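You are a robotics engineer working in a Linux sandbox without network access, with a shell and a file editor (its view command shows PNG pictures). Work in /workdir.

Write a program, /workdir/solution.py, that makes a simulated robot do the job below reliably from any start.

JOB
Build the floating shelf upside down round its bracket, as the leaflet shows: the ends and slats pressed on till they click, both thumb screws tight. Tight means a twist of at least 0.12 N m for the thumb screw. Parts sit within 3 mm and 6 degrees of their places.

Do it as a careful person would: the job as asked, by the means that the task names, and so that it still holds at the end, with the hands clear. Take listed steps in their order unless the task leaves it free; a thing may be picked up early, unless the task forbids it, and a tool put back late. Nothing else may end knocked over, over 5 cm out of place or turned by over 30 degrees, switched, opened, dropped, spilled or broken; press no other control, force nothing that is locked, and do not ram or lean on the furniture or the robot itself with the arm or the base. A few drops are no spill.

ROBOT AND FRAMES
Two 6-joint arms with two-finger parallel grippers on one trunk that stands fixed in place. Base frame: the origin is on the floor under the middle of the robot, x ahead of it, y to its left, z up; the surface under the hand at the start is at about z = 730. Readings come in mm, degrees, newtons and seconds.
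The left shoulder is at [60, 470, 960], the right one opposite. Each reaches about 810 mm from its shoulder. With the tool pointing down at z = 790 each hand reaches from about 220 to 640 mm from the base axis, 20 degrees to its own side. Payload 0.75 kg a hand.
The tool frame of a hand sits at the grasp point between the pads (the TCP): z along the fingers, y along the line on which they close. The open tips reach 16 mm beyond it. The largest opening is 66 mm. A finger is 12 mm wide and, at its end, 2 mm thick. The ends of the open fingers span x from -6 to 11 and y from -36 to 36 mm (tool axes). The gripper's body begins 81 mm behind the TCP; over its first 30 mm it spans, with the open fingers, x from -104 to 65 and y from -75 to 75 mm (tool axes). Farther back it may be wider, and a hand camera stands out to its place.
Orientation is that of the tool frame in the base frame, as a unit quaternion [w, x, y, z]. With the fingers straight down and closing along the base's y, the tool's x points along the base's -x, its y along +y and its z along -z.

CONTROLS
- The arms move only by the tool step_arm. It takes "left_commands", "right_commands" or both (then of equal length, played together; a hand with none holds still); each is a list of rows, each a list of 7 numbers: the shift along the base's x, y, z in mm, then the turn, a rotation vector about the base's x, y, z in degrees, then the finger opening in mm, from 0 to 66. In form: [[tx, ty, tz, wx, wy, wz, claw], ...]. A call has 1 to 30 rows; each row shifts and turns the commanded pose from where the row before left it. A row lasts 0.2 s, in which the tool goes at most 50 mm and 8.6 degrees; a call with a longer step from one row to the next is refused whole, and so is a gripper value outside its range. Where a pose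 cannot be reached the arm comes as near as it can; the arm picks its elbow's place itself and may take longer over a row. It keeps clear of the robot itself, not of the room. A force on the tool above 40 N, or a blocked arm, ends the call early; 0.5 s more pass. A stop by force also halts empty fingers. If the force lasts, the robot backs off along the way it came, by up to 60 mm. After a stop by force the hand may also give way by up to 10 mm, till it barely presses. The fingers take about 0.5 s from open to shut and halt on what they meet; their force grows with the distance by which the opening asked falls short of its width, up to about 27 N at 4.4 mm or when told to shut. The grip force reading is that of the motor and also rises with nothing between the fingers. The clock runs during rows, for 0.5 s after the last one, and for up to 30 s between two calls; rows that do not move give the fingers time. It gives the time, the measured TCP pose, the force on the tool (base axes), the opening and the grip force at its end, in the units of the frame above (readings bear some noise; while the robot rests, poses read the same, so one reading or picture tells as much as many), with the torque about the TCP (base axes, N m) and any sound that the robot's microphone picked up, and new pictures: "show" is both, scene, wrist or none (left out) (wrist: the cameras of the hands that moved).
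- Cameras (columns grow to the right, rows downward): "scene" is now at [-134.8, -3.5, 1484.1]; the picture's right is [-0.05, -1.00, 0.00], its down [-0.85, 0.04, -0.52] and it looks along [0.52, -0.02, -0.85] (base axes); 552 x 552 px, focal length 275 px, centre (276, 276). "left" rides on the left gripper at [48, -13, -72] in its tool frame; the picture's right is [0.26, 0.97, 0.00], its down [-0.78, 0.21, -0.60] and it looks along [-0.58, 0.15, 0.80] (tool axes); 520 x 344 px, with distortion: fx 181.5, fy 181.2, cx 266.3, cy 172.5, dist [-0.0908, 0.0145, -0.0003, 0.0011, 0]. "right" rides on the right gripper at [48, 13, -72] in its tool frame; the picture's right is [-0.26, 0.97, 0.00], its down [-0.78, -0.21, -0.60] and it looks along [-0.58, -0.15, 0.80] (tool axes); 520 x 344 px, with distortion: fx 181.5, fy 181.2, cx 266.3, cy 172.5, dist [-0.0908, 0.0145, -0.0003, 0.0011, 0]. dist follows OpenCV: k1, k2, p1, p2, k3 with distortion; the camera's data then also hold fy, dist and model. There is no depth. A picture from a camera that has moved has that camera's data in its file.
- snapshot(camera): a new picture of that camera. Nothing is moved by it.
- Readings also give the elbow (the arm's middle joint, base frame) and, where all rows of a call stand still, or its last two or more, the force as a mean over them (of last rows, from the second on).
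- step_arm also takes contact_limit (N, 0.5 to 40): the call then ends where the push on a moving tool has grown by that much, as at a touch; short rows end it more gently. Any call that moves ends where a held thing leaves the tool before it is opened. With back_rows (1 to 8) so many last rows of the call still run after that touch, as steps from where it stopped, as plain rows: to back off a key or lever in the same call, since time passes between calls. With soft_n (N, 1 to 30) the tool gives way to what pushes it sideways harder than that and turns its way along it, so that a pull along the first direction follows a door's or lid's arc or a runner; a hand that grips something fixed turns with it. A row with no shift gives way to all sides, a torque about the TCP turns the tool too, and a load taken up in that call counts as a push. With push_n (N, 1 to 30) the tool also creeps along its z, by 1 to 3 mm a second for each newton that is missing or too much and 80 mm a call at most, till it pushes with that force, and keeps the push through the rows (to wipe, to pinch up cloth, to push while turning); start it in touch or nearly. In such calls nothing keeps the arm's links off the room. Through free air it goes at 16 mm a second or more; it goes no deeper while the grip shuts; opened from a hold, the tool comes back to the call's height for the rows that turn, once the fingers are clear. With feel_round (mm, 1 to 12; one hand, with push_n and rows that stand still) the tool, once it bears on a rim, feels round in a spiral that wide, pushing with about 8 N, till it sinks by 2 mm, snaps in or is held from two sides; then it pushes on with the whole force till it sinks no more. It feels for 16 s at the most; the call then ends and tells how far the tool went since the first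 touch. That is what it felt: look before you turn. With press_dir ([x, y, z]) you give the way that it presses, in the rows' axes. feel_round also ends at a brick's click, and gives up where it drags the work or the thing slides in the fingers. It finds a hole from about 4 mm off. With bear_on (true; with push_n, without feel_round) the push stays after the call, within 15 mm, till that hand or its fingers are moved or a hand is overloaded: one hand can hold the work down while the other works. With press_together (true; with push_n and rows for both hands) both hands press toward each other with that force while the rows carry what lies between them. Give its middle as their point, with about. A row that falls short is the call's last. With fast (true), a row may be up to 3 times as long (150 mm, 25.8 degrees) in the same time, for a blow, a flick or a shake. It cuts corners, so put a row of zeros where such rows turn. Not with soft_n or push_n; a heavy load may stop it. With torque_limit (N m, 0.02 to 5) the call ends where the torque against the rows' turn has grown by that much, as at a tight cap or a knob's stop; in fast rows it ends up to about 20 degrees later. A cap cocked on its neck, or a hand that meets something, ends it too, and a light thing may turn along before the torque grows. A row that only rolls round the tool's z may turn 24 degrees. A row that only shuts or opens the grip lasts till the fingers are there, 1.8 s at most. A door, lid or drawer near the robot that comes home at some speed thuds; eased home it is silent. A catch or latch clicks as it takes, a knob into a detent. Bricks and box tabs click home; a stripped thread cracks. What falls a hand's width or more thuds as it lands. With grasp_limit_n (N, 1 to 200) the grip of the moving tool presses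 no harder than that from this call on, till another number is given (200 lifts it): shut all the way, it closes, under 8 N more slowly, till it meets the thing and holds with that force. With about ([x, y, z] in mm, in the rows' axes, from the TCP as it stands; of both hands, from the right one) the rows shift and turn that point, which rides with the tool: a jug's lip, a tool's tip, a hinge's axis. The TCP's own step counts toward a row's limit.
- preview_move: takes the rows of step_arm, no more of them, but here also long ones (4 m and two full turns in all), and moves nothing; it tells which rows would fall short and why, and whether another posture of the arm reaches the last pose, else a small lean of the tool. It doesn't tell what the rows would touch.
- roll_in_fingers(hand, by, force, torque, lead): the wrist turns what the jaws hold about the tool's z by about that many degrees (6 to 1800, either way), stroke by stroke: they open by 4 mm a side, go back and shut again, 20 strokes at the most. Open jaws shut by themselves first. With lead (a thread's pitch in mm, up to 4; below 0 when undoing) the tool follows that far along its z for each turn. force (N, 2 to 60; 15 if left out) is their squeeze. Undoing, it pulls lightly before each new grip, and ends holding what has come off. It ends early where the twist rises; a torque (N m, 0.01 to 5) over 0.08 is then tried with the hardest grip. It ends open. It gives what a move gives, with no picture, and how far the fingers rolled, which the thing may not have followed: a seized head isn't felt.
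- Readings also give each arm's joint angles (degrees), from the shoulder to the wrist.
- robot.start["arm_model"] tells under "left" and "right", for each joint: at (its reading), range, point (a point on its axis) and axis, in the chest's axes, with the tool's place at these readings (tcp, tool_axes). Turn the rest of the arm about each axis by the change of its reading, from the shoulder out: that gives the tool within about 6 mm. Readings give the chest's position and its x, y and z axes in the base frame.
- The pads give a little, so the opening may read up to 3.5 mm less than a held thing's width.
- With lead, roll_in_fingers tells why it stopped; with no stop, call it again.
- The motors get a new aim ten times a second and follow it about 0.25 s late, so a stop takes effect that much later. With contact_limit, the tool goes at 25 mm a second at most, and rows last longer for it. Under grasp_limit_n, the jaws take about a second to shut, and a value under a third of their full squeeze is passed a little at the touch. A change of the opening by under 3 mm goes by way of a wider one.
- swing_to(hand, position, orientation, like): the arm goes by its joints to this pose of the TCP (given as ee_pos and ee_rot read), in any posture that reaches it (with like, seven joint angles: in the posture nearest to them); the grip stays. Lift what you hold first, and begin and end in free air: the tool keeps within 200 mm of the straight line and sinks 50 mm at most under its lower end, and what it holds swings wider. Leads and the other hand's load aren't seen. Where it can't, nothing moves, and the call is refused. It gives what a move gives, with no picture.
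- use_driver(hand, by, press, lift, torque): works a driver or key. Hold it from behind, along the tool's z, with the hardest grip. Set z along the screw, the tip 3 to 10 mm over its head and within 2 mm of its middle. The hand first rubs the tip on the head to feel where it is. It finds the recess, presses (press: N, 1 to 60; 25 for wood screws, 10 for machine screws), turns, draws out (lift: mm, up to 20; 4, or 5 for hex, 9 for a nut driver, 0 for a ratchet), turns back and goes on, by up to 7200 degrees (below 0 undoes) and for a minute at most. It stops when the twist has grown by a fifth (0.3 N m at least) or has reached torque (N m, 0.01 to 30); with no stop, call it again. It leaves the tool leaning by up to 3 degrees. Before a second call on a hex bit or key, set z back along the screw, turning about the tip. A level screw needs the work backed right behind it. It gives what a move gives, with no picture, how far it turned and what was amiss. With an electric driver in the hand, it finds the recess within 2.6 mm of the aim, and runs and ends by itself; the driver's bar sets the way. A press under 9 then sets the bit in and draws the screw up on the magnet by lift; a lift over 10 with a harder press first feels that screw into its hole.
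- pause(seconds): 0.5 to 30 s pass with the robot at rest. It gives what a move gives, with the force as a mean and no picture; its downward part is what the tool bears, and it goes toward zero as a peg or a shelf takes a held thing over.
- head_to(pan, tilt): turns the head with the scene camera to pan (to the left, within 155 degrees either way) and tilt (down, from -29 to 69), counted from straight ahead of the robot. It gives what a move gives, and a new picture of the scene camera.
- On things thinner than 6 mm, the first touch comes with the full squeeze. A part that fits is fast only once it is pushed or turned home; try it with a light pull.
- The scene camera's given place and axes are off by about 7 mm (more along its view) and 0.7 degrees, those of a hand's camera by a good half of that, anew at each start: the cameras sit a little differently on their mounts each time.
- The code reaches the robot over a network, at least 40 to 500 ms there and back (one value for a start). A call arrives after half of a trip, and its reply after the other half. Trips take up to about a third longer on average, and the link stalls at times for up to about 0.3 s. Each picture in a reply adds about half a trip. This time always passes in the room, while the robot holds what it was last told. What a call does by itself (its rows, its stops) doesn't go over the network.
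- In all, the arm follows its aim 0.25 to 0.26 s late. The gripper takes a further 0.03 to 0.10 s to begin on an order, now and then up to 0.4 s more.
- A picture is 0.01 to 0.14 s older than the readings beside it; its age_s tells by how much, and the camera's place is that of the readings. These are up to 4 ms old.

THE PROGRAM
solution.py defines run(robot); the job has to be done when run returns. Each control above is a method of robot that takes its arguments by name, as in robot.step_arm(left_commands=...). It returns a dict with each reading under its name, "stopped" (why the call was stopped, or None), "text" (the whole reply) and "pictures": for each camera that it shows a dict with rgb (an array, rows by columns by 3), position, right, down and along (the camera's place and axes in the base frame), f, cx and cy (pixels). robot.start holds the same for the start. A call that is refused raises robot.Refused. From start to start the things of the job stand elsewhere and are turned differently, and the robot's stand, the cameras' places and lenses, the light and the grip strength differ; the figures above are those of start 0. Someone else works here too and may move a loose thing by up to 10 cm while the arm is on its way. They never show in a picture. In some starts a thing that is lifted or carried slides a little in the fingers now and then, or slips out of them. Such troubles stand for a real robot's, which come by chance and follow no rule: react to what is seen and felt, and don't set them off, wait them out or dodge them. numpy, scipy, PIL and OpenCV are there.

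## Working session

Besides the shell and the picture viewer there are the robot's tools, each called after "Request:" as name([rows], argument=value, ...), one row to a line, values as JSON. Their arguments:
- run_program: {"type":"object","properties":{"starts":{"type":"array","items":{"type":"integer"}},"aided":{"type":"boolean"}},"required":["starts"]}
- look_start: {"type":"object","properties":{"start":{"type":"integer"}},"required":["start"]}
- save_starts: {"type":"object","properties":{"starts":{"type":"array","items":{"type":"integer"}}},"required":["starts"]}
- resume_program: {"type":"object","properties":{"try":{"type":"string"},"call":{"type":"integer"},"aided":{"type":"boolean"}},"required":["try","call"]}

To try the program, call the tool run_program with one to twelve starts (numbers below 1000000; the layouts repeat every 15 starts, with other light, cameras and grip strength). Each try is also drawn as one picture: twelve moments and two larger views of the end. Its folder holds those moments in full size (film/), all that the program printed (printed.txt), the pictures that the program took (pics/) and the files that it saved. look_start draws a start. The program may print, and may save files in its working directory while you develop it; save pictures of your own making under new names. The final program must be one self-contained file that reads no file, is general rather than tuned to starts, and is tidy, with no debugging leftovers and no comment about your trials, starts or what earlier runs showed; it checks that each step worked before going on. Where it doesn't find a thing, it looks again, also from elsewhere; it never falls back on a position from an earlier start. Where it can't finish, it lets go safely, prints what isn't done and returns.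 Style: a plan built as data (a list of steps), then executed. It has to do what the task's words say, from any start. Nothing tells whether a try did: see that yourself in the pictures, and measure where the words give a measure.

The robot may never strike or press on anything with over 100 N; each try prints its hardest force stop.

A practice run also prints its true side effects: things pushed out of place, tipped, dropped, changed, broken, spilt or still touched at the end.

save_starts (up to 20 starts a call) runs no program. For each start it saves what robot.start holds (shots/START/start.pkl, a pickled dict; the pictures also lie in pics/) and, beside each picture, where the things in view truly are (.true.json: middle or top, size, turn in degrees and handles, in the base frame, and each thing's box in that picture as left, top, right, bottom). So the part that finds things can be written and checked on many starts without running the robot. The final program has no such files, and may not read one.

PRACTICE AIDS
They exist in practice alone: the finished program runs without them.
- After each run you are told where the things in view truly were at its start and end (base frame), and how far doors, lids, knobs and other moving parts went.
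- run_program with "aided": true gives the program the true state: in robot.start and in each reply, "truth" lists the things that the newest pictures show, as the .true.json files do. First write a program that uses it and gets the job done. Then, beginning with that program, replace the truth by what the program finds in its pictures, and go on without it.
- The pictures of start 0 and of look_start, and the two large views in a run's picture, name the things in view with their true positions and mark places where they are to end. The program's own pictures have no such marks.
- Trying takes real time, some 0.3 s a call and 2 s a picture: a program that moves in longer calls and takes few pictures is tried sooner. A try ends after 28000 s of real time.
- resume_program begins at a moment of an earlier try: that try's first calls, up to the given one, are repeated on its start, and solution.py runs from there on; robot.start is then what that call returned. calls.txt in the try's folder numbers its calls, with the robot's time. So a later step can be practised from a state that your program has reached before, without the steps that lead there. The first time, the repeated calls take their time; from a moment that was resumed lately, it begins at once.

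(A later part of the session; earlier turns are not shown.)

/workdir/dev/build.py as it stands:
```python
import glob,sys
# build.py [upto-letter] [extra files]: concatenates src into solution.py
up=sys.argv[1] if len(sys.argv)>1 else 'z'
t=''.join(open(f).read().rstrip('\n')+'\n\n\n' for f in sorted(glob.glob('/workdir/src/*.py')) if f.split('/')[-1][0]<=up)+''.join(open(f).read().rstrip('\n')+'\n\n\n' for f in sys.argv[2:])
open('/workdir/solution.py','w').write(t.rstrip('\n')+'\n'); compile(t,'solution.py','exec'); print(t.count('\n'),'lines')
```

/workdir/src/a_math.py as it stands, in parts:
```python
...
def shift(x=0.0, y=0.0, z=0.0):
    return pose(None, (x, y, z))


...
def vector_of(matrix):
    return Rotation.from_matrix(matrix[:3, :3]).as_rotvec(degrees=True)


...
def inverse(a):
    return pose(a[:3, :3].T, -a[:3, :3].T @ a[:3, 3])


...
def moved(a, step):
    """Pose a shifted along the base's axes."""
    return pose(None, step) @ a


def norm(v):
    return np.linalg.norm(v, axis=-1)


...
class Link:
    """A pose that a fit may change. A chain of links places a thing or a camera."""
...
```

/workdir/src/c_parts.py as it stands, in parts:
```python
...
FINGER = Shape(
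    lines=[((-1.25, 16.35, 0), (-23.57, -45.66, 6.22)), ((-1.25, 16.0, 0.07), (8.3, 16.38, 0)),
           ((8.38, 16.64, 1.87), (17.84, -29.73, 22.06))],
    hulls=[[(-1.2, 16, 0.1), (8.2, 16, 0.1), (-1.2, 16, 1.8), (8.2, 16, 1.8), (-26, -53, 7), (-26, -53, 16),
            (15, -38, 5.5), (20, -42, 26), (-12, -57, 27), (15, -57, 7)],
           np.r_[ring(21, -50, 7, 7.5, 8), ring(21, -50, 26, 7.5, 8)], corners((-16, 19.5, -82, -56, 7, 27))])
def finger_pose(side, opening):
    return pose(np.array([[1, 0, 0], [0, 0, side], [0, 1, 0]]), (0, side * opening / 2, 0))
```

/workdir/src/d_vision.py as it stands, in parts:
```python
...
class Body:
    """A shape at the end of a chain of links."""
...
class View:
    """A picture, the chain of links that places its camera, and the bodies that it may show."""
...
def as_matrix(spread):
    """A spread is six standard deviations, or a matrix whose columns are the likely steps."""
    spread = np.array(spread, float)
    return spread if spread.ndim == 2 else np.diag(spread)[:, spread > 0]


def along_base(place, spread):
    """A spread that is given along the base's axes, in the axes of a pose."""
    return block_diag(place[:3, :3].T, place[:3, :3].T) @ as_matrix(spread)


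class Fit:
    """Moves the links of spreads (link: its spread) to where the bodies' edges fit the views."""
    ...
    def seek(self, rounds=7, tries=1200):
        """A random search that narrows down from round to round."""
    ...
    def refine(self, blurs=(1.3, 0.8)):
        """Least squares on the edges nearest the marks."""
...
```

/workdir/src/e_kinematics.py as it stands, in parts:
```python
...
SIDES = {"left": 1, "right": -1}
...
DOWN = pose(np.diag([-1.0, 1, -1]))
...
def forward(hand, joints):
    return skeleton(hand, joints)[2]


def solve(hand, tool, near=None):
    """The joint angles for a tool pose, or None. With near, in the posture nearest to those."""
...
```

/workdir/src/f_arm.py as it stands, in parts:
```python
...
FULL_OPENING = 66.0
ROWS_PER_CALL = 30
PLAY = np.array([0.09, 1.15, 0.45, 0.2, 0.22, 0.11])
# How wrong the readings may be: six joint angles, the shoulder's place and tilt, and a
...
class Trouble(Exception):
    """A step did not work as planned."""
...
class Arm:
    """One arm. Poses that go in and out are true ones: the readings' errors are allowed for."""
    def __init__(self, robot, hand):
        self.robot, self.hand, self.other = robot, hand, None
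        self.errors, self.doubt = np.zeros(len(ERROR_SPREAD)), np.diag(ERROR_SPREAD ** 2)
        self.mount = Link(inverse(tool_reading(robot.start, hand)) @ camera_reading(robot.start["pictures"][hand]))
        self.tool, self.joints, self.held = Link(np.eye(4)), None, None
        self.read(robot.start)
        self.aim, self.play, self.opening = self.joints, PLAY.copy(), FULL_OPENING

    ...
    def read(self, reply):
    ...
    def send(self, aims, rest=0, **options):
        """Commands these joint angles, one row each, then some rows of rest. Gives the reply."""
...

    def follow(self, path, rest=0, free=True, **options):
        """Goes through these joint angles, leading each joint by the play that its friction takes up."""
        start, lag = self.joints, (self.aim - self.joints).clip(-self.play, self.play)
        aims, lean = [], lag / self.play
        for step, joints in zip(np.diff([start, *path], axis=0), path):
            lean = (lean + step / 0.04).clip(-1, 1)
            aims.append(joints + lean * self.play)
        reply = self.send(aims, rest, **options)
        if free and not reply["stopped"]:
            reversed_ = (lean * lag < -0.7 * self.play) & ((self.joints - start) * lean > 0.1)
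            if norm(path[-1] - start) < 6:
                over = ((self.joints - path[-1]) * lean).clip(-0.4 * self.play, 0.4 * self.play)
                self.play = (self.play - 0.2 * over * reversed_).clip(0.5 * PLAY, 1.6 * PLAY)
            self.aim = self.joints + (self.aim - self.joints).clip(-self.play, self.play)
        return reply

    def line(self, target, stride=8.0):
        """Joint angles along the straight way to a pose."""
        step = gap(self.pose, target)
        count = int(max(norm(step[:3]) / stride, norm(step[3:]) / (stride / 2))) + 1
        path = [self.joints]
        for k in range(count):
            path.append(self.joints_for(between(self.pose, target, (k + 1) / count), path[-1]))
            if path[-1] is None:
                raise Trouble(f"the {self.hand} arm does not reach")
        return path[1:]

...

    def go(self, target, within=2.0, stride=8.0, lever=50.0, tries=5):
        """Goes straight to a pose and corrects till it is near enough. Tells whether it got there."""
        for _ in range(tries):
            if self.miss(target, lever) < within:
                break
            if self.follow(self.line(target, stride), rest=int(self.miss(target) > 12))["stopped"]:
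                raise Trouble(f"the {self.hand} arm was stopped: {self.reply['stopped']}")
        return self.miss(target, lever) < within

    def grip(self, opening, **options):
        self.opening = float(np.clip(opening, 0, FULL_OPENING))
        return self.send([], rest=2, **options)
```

View /workdir/pics/a.png

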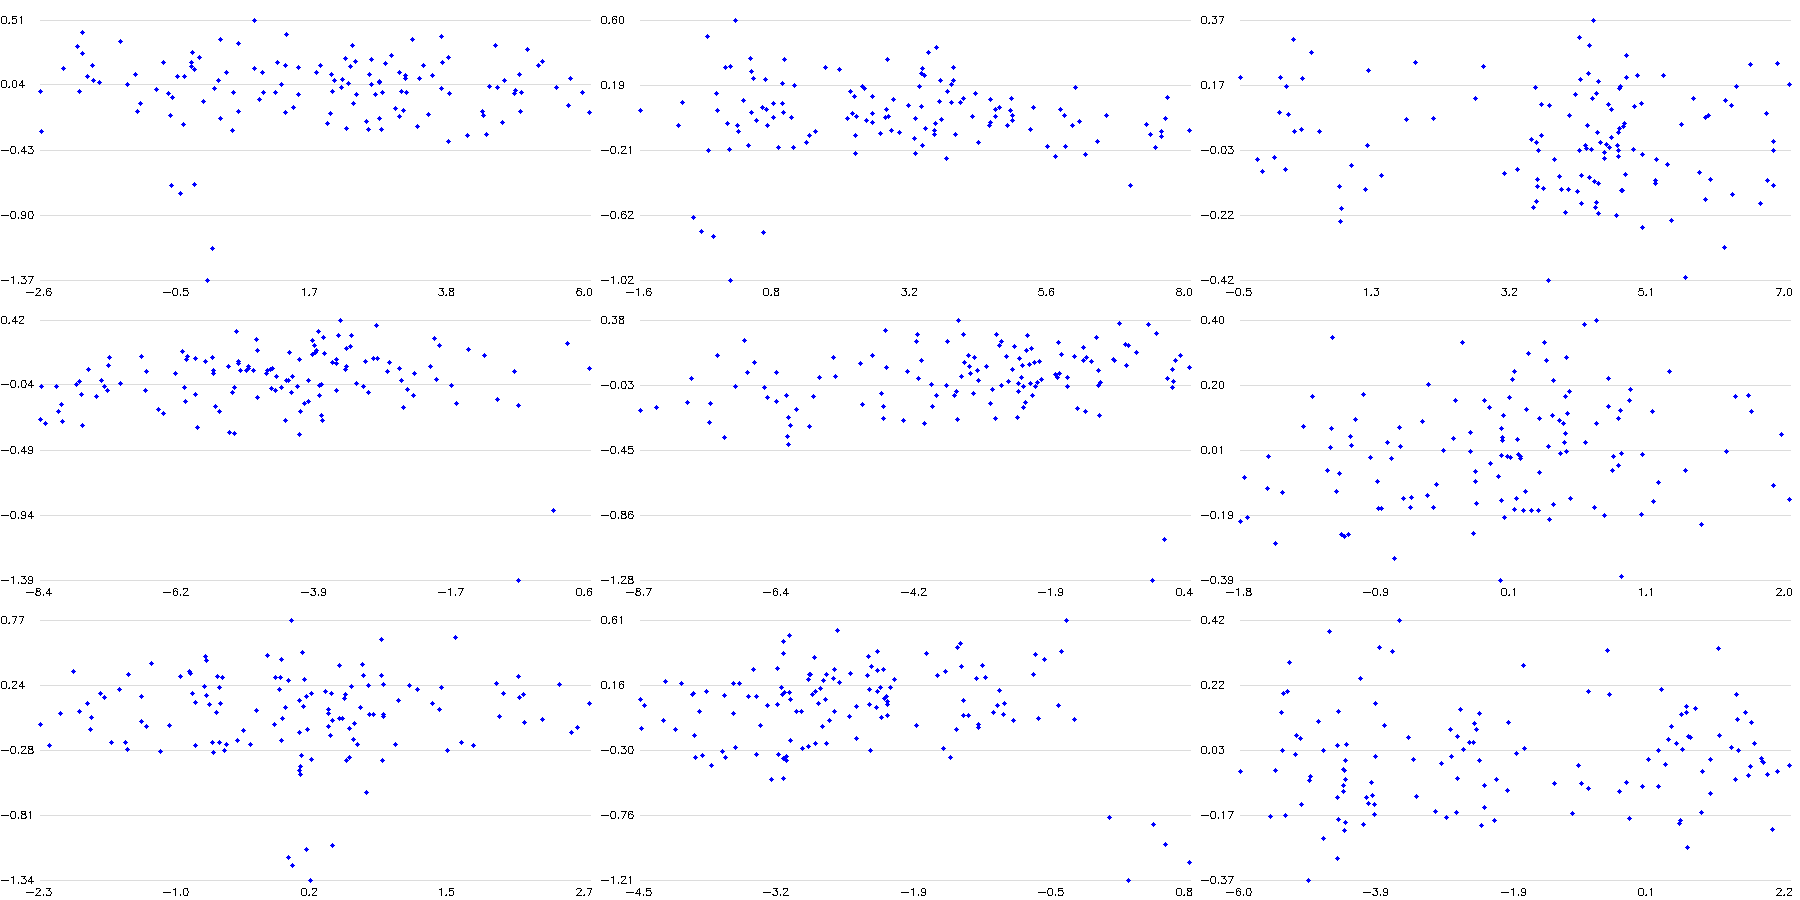

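```bash
cd /workdir; python - <<'E'
exec(open('/workdir/dev/lib.py').read())
Ls=[pickle.load(open(f'runs/011_start{s}/log.pkl','rb')) for s in (0,2,4)]
for L in Ls:
    L=L[8:]
    C=np.array([e['c'] for e in L]); Q=np.array([e['q1'] for e in L]); D=np.sign(np.array([e['step'] for e in L])); 
    for k in range(1,len(D)): D[k]=np.where(D[k]==0,D[k-1],D[k])
    A=np.c_[D,np.ones(len(D)),np.linspace(-1,1,len(D))]
    T=[forward('left',c) for c in C]
    lag=np.array([np.r_[(t-forward('left',q))[:3,3],vector_of(t@inverse(forward('left',q)))] for t,q in zip(T,Q)])
    co=np.linalg.lstsq(A,lag,rcond=None)[0]; R=lag-A@co
    Rm=Rotation.from_matrix([t[:3,:3] for t in T]); qq=Rm.as_quat(); qq*=np.sign(qq[:,1:2])
    feats={**{f'q{k}':qq[:,k]*114.6 for k in range(4)},**{f'm{i}{j}':Rm.as_matrix()[:,i,j]*57.3 for i in range(3) for j in range(3)},**{f'e{o}{k}':np.degrees(np.unwrap(Rm.as_euler(o)[:,k])) for o in('xyz','zyx','XYZ','ZYZ') for k in range(3)},**{f'j{k}':C[:,k] for k in range(6)},**{f'p{k}':np.array([t[k,3] for t in T]) for k in range(3)}}
    P=np.geomspace(.15,2.5,1500); out=[]
    for n,f in feats.items():
        for k in range(6):
            r=R[:,k]/R[:,k].std(); s=abs(np.exp(2j*np.pi*f[None]/P[:,None])@r)/len(r); out.append((s.max().round(2),n,k,P[s.argmax()].round(3)))
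    print([(float(a),b,c,float(d)) for a,b,c,d in sorted(out)[::-1][:8]])
    print('autocorr',[np.corrcoef(R[1:,k],R[:-1,k])[0,1].round(2).item() for k in range(6)])
    dW=np.array([vector_of(b@inverse(a)) for a,b in zip(T,T[1:])]); dO=np.array([vector_of(forward('left',b)@inverse(forward('left',a))) for a,b in zip(Q,Q[1:])])
    if L is not None: print(np.c_[dW,dO][20:32])
E
```

```text
[(0.32, 'm20', 2, 2.5), (0.31, 'm02', 2, 2.5), (0.3, 'q1', 2, 0.529), (0.3, 'm00', 2, 1.05), (0.29, 'q3', 2, 2.5), (0.29, 'm22', 2, 1.115), (0.29, 'exyz1', 2, 2.5), (0.28, 'p2', 4, 0.183)]
autocorr [0.14, 0.34, 0.55, 0.28, 0.14, 0.35]
[[-0.85 -0.69  0.09 -0.38 -0.14  0.16]
 [ 0.2   0.46  0.39 -0.22  0.01  0.54]
 [ 0.08  0.2   0.19  0.1   0.48  0.01]
 [ 2.05  1.34  0.08  0.61  0.02 -0.12]
 [ 0.46  0.13 -0.56  0.42  0.13  0.2 ]
 [-0.14 -0.18 -0.16 -0.15 -0.24 -0.38]
 [-0.59  0.42 -0.02 -0.25  0.11  0.07]
 [-0.4  -0.41 -0.22 -0.19  0.1  -0.27]
 [-1.66 -1.43  0.61 -0.41 -0.34  0.39]
 [ 0.61 -0.28  0.39  0.18  0.01  0.27]
 [-0.44  0.09 -0.03 -0.02  0.    0.11]
 [-0.23 -0.39 -0.66 -0.25 -0.49 -0.39]]
[(0.39, 'j1', 2, 1.831), (0.33, 'j1', 4, 2.003), (0.33, 'j1', 1, 2.131), (0.31, 'j4', 0, 0.403), (0.3, 'j4', 4, 0.51), (0.3, 'eZYZ0', 0, 1.082), (0.28, 'j4', 2, 0.505), (0.28, 'j1', 3, 1.996)]
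autocorr [0.42, 0.48, 0.6, 0.31, 0.4, 0.19]
[[-0.34 -0.16  0.44 -0.01 -0.14  0.01]
 [ 0.01  0.08 -0.13  0.   -0.    0.  ]
 [-1.6  -1.12  0.42  0.02  0.63  0.44]
 [ 0.84  0.68 -0.21  0.42  0.01  0.21]
 [ 0.19  0.41  0.31  0.27  0.58 -0.2 ]
 [ 0.14  0.28  0.28 -0.02  0.12  0.11]
 [-0.54 -0.45  0.   -0.18 -0.1   0.32]
 [ 0.05 -0.09 -0.45 -0.24  0.09 -0.52]
 [ 0.19 -0.26  0.28  0.18 -0.21  0.28]
 [ 0.13  0.38  0.06  0.09  0.01  0.14]
 [ 1.58  1.41 -0.11  0.13  0.33 -0.1 ]
 [-1.82 -1.28 -0.31 -0.06  0.01 -0.25]]
[(0.35, 'j4', 2, 0.423), (0.3, 'j1', 2, 1.648), (0.27, 'p2', 3, 0.206), (0.27, 'p0', 5, 0.172), (0.27, 'm10', 5, 1.633), (0.27, 'j5', 1, 1.328), (0.27, 'j5', 0, 0.189), (0.27, 'j4', 5, 0.738)]
autocorr [0.39, 0.49, 0.68, 0.41, 0.35, 0.15]
[[ 0.12 -0.05 -0.49  0.21 -0.   -0.42]
 [ 0.02 -0.28 -0.3  -0.08 -0.34 -0.13]
 [-0.17  0.64  0.29 -0.36  0.33  0.03]
 [-0.12 -0.13 -0.07  0.22  0.25  0.04]
 [ 2.02  2.26  0.11  0.2   0.34  0.16]
 [-1.5  -1.44 -0.19 -0.18  0.13 -0.27]
 [ 0.28  0.39  0.29  0.11  0.11  0.02]
 [-0.45 -0.36 -0.22  0.09  0.11  0.13]
 [ 0.95  0.89 -0.33  0.29  0.47 -0.3 ]
 [-0.53 -1.08 -0.42  0.16 -0.23 -0.2 ]
 [-0.18 -0.43 -0.16 -0.06 -0.47 -0.24]
 [ 0.61  0.49 -0.16 -0.11 -0.25 -0.61]]
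```

```bash
cd /workdir; cat > dev/x5.py <<'E'
import pickle,os
def run(robot):
    arms={h:Arm(robot,h) for h in SIDES}; arms['left'].other=arms['right']; arms['right'].other=arms['left']
    a=arms['left']; log=[]
    a.go(shift(420,160,850)@DOWN,5,35); a.send([],rest=8); E=np.eye(6)
    for tag,steps in (('j5',[E[5]*.1]*20),('j4',[E[4]*.07]*20),('j0',[E[0]*.03]*20),('j5+j1',[E[5]*.1+E[1]*.5*(-1)**k for k in range(16)]),('j1',[E[1]*.5*(-1)**k for k in range(10)]),('j5big',[E[5]*1.0]*10)):
        q0=a.joints; c0=a.aim; out=[]
        for s in steps: a.send([a.aim+s]); out.append(np.r_[a.joints-q0])
        out=np.array(out); print(tag)
        for j in range(6): 
            if abs(out[:,j]).max()>.02: print('  ',j,' '.join('%d'%round(100*x) for x in out[:,j]))
E
python dev/build.py f dev/x5.py
```

```text
723 lines
```

Request:
run_program(starts=[0])

```text
start 0: the program ran to its end; ended at 100 s after 98 calls; force stops 0; side effects: none; picture: runs/012_start0/film.png
truly, at the start (base frame, mm): notched rib middle [412.0, 195.0, 757.0], turned -92.0 degrees; notched rib middle [304.0, 247.0, 757.0], turned -4.0 degrees; notched rib middle [352.0, 295.0, 757.0], turned -175.0 degrees; long spar middle [425.0, 165.0, 755.0], turned 0.0 degrees; wall bracket middle [323.0, -50.0, 754.0], turned -90.0 degrees; shelf end piece middle [459.0, 255.0, 758.0], turned 96.0 degrees; shelf end piece middle [465.0, 295.0, 758.0], turned -88.0 degrees; plain slat middle [425.0, -388.0, 754.0], turned 0.0 degrees; drilled slat middle [425.0, -298.0, 754.0], turned 0.0 degrees; thumb screw middle [436.0, 348.0, 754.0], turned -176.0 degrees; thumb screw middle [418.0, -34.0, 754.0], turned -84.0 degrees; floating shelf parts board middle [425.0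, -50.0, 746.0], turned -90.0 degrees; shelf top panel middle [524.0, -50.0, 763.0], turned -90.0 degrees
truly, at the end (base frame, mm): notched rib middle [412.0, 195.0, 757.0], turned -92.0 degrees; notched rib middle [304.0, 247.0, 757.0], turned -4.0 degrees; notched rib middle [352.0, 295.0, 757.0], turned -175.0 degrees; long spar middle [425.0, 165.0, 755.0], turned 0.0 degrees; wall bracket middle [323.0, -50.0, 754.0], turned -90.0 degrees; shelf end piece middle [459.0, 255.0, 758.0], turned 96.0 degrees; shelf end piece middle [465.0, 295.0, 758.0], turned -88.0 degrees; plain slat middle [425.0, -388.0, 754.0], turned 0.0 degrees; drilled slat middle [425.0, -298.0, 754.0], turned 0.0 degrees; thumb screw middle [436.0, 348.0, 754.0], turned -176.0 degrees; thumb screw middle [418.0, -34.0, 754.0], turned -84.0 degrees; floating shelf parts board middle [425.0, -50.0, 746.0], turned -90.0 degrees; shelf top panel middle [524.0, -50.0, 763.0], turned -90.0 degrees; floating shelf leaflet middle [769.0, -36.0, 863.0], turned -101.0 degrees
j5
   0 1 3 0 0 1 1 1 4 4 4 4 5 5 5 4 4 6 7 7 6
   1 2 2 4 6 7 8 9 11 13 14 17 18 18 19 19 21 27 26 29 26
   2 -2 1 -3 -8 -10 -13 -12 -15 -19 -21 -26 -28 -28 -27 -25 -29 -40 -38 -43 -35
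   3 0 0 10 10 10 10 10 1 1 1 1 2 2 2 2 3 -5 -5 -5 12
   4 0 -3 6 10 11 12 10 20 22 23 25 26 26 24 22 40 54 53 55 32
   5 1 72 64 53 53 54 88 106 106 107 107 142 142 142 141 175 180 193 193 207
j4
   0 0 -1 -2 0 3 4 -2 0 0 0 0 0 -1 0 0 0 -1 -1 0 -2
   1 1 0 3 4 11 10 1 13 14 13 12 11 11 12 12 13 18 20 17 16
   2 1 3 3 3 -6 -4 28 14 14 16 19 24 27 25 25 25 23 24 31 34
   3 0 0 2 2 -6 -6 3 -1 -1 -1 -1 -1 -1 -6 -6 -6 -5 -5 -5 0
   4 -1 -4 10 9 20 19 3 46 45 44 42 38 36 78 78 76 90 87 82 129
   5 0 -1 -3 -1 17 18 8 12 12 13 12 12 11 3 3 3 2 2 3 -2
j0
   0 -3 -3 1 5 14 16 19 19 19 21 31 32 34 43 44 44 46 46 53 52
   1 -4 -1 4 -2 0 0 0 -2 -2 -2 -4 -6 -3 -4 -1 2 2 3 1 3
   2 5 0 -7 3 2 4 6 11 11 10 12 14 9 9 2 -5 -6 -11 -8 -15
   3 8 8 0 -9 -9 -9 -9 -9 -9 -9 -9 -9 -9 -8 -8 -8 -8 -8 0 9
   4 -9 -8 3 -9 -9 -12 -14 -17 -17 -15 -15 -16 -14 -13 -8 -4 -4 0 -9 3
   5 -7 -7 1 21 29 32 34 23 23 25 35 36 38 47 47 48 50 50 30 14
j5+j1
   0 1 3 8 11 7 5 8 14 9 14 17 15 16 19 20 22
   1 2 3 0 7 5 9 4 6 7 8 9 14 16 16 19 20
   2 -2 -2 6 -8 -2 -1 17 17 16 15 14 6 4 4 2 -1
   3 0 -10 -10 1 9 10 2 -16 -7 -5 -13 -13 -13 -13 -21 -20
   4 0 -9 -14 1 -12 -17 -21 -22 -14 -15 -6 -3 -3 -3 6 7
   5 1 7 12 33 26 69 76 89 69 142 138 147 148 151 155 203
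j1
   0 1 3 2 3 3 -1 0 -3 -2 -5
   1 -2 0 3 0 0 9 3 7 2 6
   2 8 2 -4 2 2 -12 -4 -9 5 0
   3 16 10 18 8 8 10 8 10 16 18
   4 -24 5 -1 -11 -11 10 -8 9 -25 -8
   5 5 -2 -7 -1 -1 -5 -4 -7 -9 -13
j5big
   0 5 2 7 6 8 7 12 11 14 8
   1 2 -5 -4 -4 -8 1 -4 -4 -7 -5
   2 -1 11 6 6 16 0 8 8 13 8
   3 -17 -6 -22 -20 -28 -24 -31 -29 -38 -26
   4 1 -14 -8 -8 -21 2 -7 -7 -15 -7
   5 69 188 303 382 481 568 704 806 893 974
```

```bash
cd /workdir; cat runs/012_start0/printed.txt
```

```text
j5
   0 1 3 0 0 1 1 1 4 4 4 4 5 5 5 4 4 6 7 7 6
   1 2 2 4 6 7 8 9 11 13 14 17 18 18 19 19 21 27 26 29 26
   2 -2 1 -3 -8 -10 -13 -12 -15 -19 -21 -26 -28 -28 -27 -25 -29 -40 -38 -43 -35
   3 0 0 10 10 10 10 10 1 1 1 1 2 2 2 2 3 -5 -5 -5 12
   4 0 -3 6 10 11 12 10 20 22 23 25 26 26 24 22 40 54 53 55 32
   5 1 72 64 53 53 54 88 106 106 107 107 142 142 142 141 175 180 193 193 207
j4
   0 0 -1 -2 0 3 4 -2 0 0 0 0 0 -1 0 0 0 -1 -1 0 -2
   1 1 0 3 4 11 10 1 13 14 13 12 11 11 12 12 13 18 20 17 16
   2 1 3 3 3 -6 -4 28 14 14 16 19 24 27 25 25 25 23 24 31 34
   3 0 0 2 2 -6 -6 3 -1 -1 -1 -1 -1 -1 -6 -6 -6 -5 -5 -5 0
   4 -1 -4 10 9 20 19 3 46 45 44 42 38 36 78 78 76 90 87 82 129
   5 0 -1 -3 -1 17 18 8 12 12 13 12 12 11 3 3 3 2 2 3 -2
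j0
   0 -3 -3 1 5 14 16 19 19 19 21 31 32 34 43 44 44 46 46 53 52
   1 -4 -1 4 -2 0 0 0 -2 -2 -2 -4 -6 -3 -4 -1 2 2 3 1 3
   2 5 0 -7 3 2 4 6 11 11 10 12 14 9 9 2 -5 -6 -11 -8 -15
   3 8 8 0 -9 -9 -9 -9 -9 -9 -9 -9 -9 -9 -8 -8 -8 -8 -8 0 9
   4 -9 -8 3 -9 -9 -12 -14 -17 -17 -15 -15 -16 -14 -13 -8 -4 -4 0 -9 3
   5 -7 -7 1 21 29 32 34 23 23 25 35 36 38 47 47 48 50 50 30 14
j5+j1
   0 1 3 8 11 7 5 8 14 9 14 17 15 16 19 20 22
   1 2 3 0 7 5 9 4 6 7 8 9 14 16 16 19 20
   2 -2 -2 6 -8 -2 -1 17 17 16 15 14 6 4 4 2 -1
   3 0 -10 -10 1 9 10 2 -16 -7 -5 -13 -13 -13 -13 -21 -20
   4 0 -9 -14 1 -12 -17 -21 -22 -14 -15 -6 -3 -3 -3 6 7
   5 1 7 12 33 26 69 76 89 69 142 138 147 148 151 155 203
j1
   0 1 3 2 3 3 -1 0 -3 -2 -5
   1 -2 0 3 0 0 9 3 7 2 6
   2 8 2 -4 2 2 -12 -4 -9 5 0
   3 16 10 18 8 8 10 8 10 16 18
   4 -24 5 -1 -11 -11 10 -8 9 -25 -8
   5 5 -2 -7 -1 -1 -5 -4 -7 -9 -13
j5big
   0 5 2 7 6 8 7 12 11 14 8
   1 2 -5 -4 -4 -8 1 -4 -4 -7 -5
   2 -1 11 6 6 16 0 8 8 13 8
   3 -17 -6 -22 -20 -28 -24 -31 -29 -38 -26
   4 1 -14 -8 -8 -21 2 -7 -7 -15 -7
   5 69 188 303 382 481 568 704 806 893 974
```

```bash
cd /workdir; python - <<'E'
exec(open('/workdir/dev/lib.py').read())
def test(T,lag,A,label):
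    co=np.linalg.lstsq(A,lag,rcond=None)[0]; R=lag-A@co
    Rm=Rotation.from_matrix([t[:3,:3] for t in T]); rv=Rm.as_rotvec(); 
    feats={**{f'r{k}':abs(rv[:,k])*0+rv[:,k]*np.sign(rv[:,1])*57.296 for k in range(3)},**{f'p{k}':np.array([t[k,3] for t in T]) for k in range(3)}}
    P=np.geomspace(.15,2.5,2500); out=[]
    for n,f in feats.items():
        best=(0,)
        for k in range(6):
            if R[:,k].std()<1e-3 or np.ptp(f)<1: continue
            r=R[:,k]/R[:,k].std(); s=abs(np.exp(2j*np.pi*f[None]/P[:,None])@r)/len(r); best=max(best,(round(float(s.max()),2),n,k,round(float(P[s.argmax()]),3)))
        out.append(best)
    print(label,out)
for s in (0,2,4):
    L=pickle.load(open(f'runs/011_start{s}/log.pkl','rb'))[8:]
    C=np.array([e['c'] for e in L]); Q=np.array([e['q1'] for e in L]); D=np.sign(np.array([e['step'] for e in L])); 
    for k in range(1,len(D)): D[k]=np.where(D[k]==0,D[k-1],D[k])
    T=[forward('left',c) for c in C]
    lag=np.array([np.r_[(t-forward('left',q))[:3,3],vector_of(t@inverse(forward('left',q)))] for t,q in zip(T,Q)])
    test(T,lag,np.c_[D,np.ones(len(D)),np.linspace(-1,1,len(D))],s)
L=pickle.load(open(f'runs/009_start0/log.pkl','rb'))
for tag in ('tan','rad'):
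  for h in SIDES:
    E=[e[h] for e in L if e['tag']==tag]; P=np.array([e['T'][:3,3] for e in E]); print(tag,h)
    for k in range(2): print('  ',' '.join('%d'%round(10*x) for x in np.diff(P[:,k])))
E
```

```text
0 [(0.24, 'r0', 4, 0.167), (0.29, 'r1', 2, 2.5), (0.26, 'r2', 5, 0.214), (0.26, 'p0', 5, 0.183), (0.27, 'p1', 2, 0.243), (0.28, 'p2', 4, 0.183)]
2 [(0.23, 'r0', 0, 0.279), (0.25, 'r1', 2, 1.357), (0.21, 'r2', 4, 0.164), (0.28, 'p0', 0, 0.17), (0.25, 'p1', 0, 0.289), (0.26, 'p2', 1, 1.381)]
4 [(0.23, 'r0', 3, 0.175), (0.23, 'r1', 0, 0.21), (0.22, 'r2', 5, 0.989), (0.27, 'p0', 5, 0.172), (0.24, 'p1', 0, 0.178), (0.27, 'p2', 3, 0.206)]
tan left
   1 7 0 0 -1 0 4 5 1 0 1 0 1 4 6 1 3 1 1 1 5 -1 7 17 5 2 13 11 8 5 5 7 12 10 4 6 10 6
   3 10 1 0 1 1 3 6 0 1 -3 0 0 4 3 0 7 0 0 0 5 1 4 20 4 0 15 10 9 3 1 14 4 12 6 6 14 6
tan right
   2 4 4 0 1 2 1 1 0 2 1 1 3 5 1 3 1 1 4 3 3 1 7 8 10 9 11 6 2 13 8 7 9 1 5 11 6 9
   -5 -5 -1 -1 -1 -6 -1 -1 0 -5 0 -1 -4 -2 -1 -3 0 -2 -3 0 -3 0 -7 -9 -9 -10 -10 -2 0 -17 -11 -8 -9 0 -7 -9 -9 -5
rad left
   4 1 4 2 6 3 1 3 1 3 4 1 2 3 2 1 2 6 1 1 1 0 2 13 15 5 5 11 13 5 4 5 13 4 12 8 10 3
   -3 -1 -2 -1 -1 -1 -1 -3 -2 -2 -3 -1 -2 -3 -2 -1 -1 -1 -1 -2 -1 0 -4 -12 -12 -4 -6 -9 -12 -9 -3 -1 -14 -3 -12 -7 -7 -3
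rad right
   8 2 2 5 3 2 3 4 7 2 0 2 3 1 1 2 2 2 1 2 6 1 10 9 2 8 12 7 11 10 4 1 11 12 8 12 3 12
   7 1 -3 4 3 1 2 2 4 2 0 1 4 2 -3 2 2 2 1 2 3 2 12 8 3 7 9 7 10 8 5 1 10 12 5 10 3 13
```

```bash
cd /workdir
python - <<'E'
t=open('src/f_arm.py').read()
t=t.replace("PLAY = np.array([0.09, 1.15, 0.45, 0.2, 0.22, 0.11])","PLAY = np.array([0.09, 1.15, 0.3, 0.12, 0.1, 0.06])")
t=t.replace("self.aim, self.play, self.opening = self.joints, PLAY.copy(), FULL_OPENING","self.aim, self.opening = self.joints, FULL_OPENING")
i=t.index('    def follow('); j=t.index('    def line(')
t=t[:i]+'''    def follow(self, path, rest=0, **options):
        """Goes through these joint angles, leading each joint by the play that its friction takes up."""
        aims, lean = [], ((self.aim - self.joints) / PLAY).clip(-1, 1)
        for step, joints in zip(np.diff([self.joints, *path], axis=0), path):
            lean = (lean + step / 0.15).clip(-1, 1)
            aims.append(joints + lean * PLAY)
        self.send(aims, rest, **options)
        self.aim = self.joints + (self.aim - self.joints).clip(-PLAY, PLAY)
        return self.reply

    def nudge(self, *steps, **options):
        """Shifts the command, a row for each step. Without a turn in it, the arm follows more evenly."""
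        aims = [self.aim]
        for step in steps:
            aims.append(solve(self.hand, moved(forward(self.hand, aims[-1]), step), aims[-1]))
            if aims[-1] is None:
                raise Trouble(f"the {self.hand} arm does not reach")
        return self.send(aims[1:], **options)

'''+t[j:]
t=t.replace("    def go(self, target, within=2.0, stride=8.0, lever=50.0, tries=5):","    def go(self, target, within=2.5, stride=8.0, lever=50.0, tries=4):")
open('src/f_arm.py','w').write(t)
E
cat > src/g_scene.py <<'E'
# ---------------------------------------------------------------- what is known about the bench

MOUNT_SPREAD = (2, 2, 7, 0.4, 0.4, 0.4)


def level(side, angle, height=0.0, tilt=0.0):
    return np.array([side, side, height, tilt, tilt, angle])


class Part(Body):
    """A part that lies loose (on None), is held (on an arm's tool) or sits on the panel."""

    def __init__(self, name, shape, place):
        self.name, self.link, self.on = name, Link(place), None
        super().__init__(shape, [self.link])
        self.unsettle(level(2, 2))

    def unsettle(self, spread):
        """Says how far, along the base's axes, the part may be from where it is thought to be."""
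        self.spread = along_base(self.pose, spread)

    def attach(self, link):
        place, self.on = self.pose, link
        self.chain = (self.link,) if link is None else (link, self.link)
        self.put(place)

    def put(self, place):
        self.link.value = place if self.on is None else inverse(self.on.value) @ place


class Bench:
    """The arms, the board and the parts."""

    def __init__(self, robot):
        self.robot, self.board, self.panel, self.parts = robot, None, None, []
        self.left, self.right = self.arms = [Arm(robot, hand) for hand in SIDES]
        self.left.other, self.right.other = self.right, self.left

    @property
    def bodies(self):
        return [self.board, *self.parts]

    def view(self, arm):
        """A new picture from an arm's camera, placed by links of its own."""
        picture = self.robot.snapshot(camera=arm.hand)["pictures"][arm.hand]
        tool = Link(arm.pose)
        fingers = [Body(FINGER, [tool, Link(finger_pose(side, arm.width))], 1.0) for side in (-1, 1)]
        view = View(picture, [tool, arm.mount], self.bodies + fingers)
        view.tool, view.fingers = tool, fingers
        return view

    def calibrate_camera(self, arm):
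        """Finds where the camera sits on the hand, from the edges of the fingers."""
        views = []
        for opening in (10, 30, FULL_OPENING):
            arm.grip(opening)
            views.append(self.view(arm))
            views[-1].bodies = views[-1].fingers
        Fit(views, None, {arm.mount: MOUNT_SPREAD}).seek().refine((2.0, 1.3, 0.8))

    def look(self, arm, *sought):
        """Takes a picture and corrects the arm and the parts by it. The sought parts are searched for."""
        view = self.view(arm)
        fixed = [body for body in self.bodies if body is not arm.held and body not in sought]
        spread = arm.spread()
        if norm(spread[3:]).max() > 0.4:
            Fit([view], fixed, {view.tool: spread}).seek()
        arm.tool.value, guess = view.tool.value, arm.pose
        for part in sought:
            Fit([view], [part], {part.link: part.spread}).seek()
        return view
E
```

```text
(no output)
```

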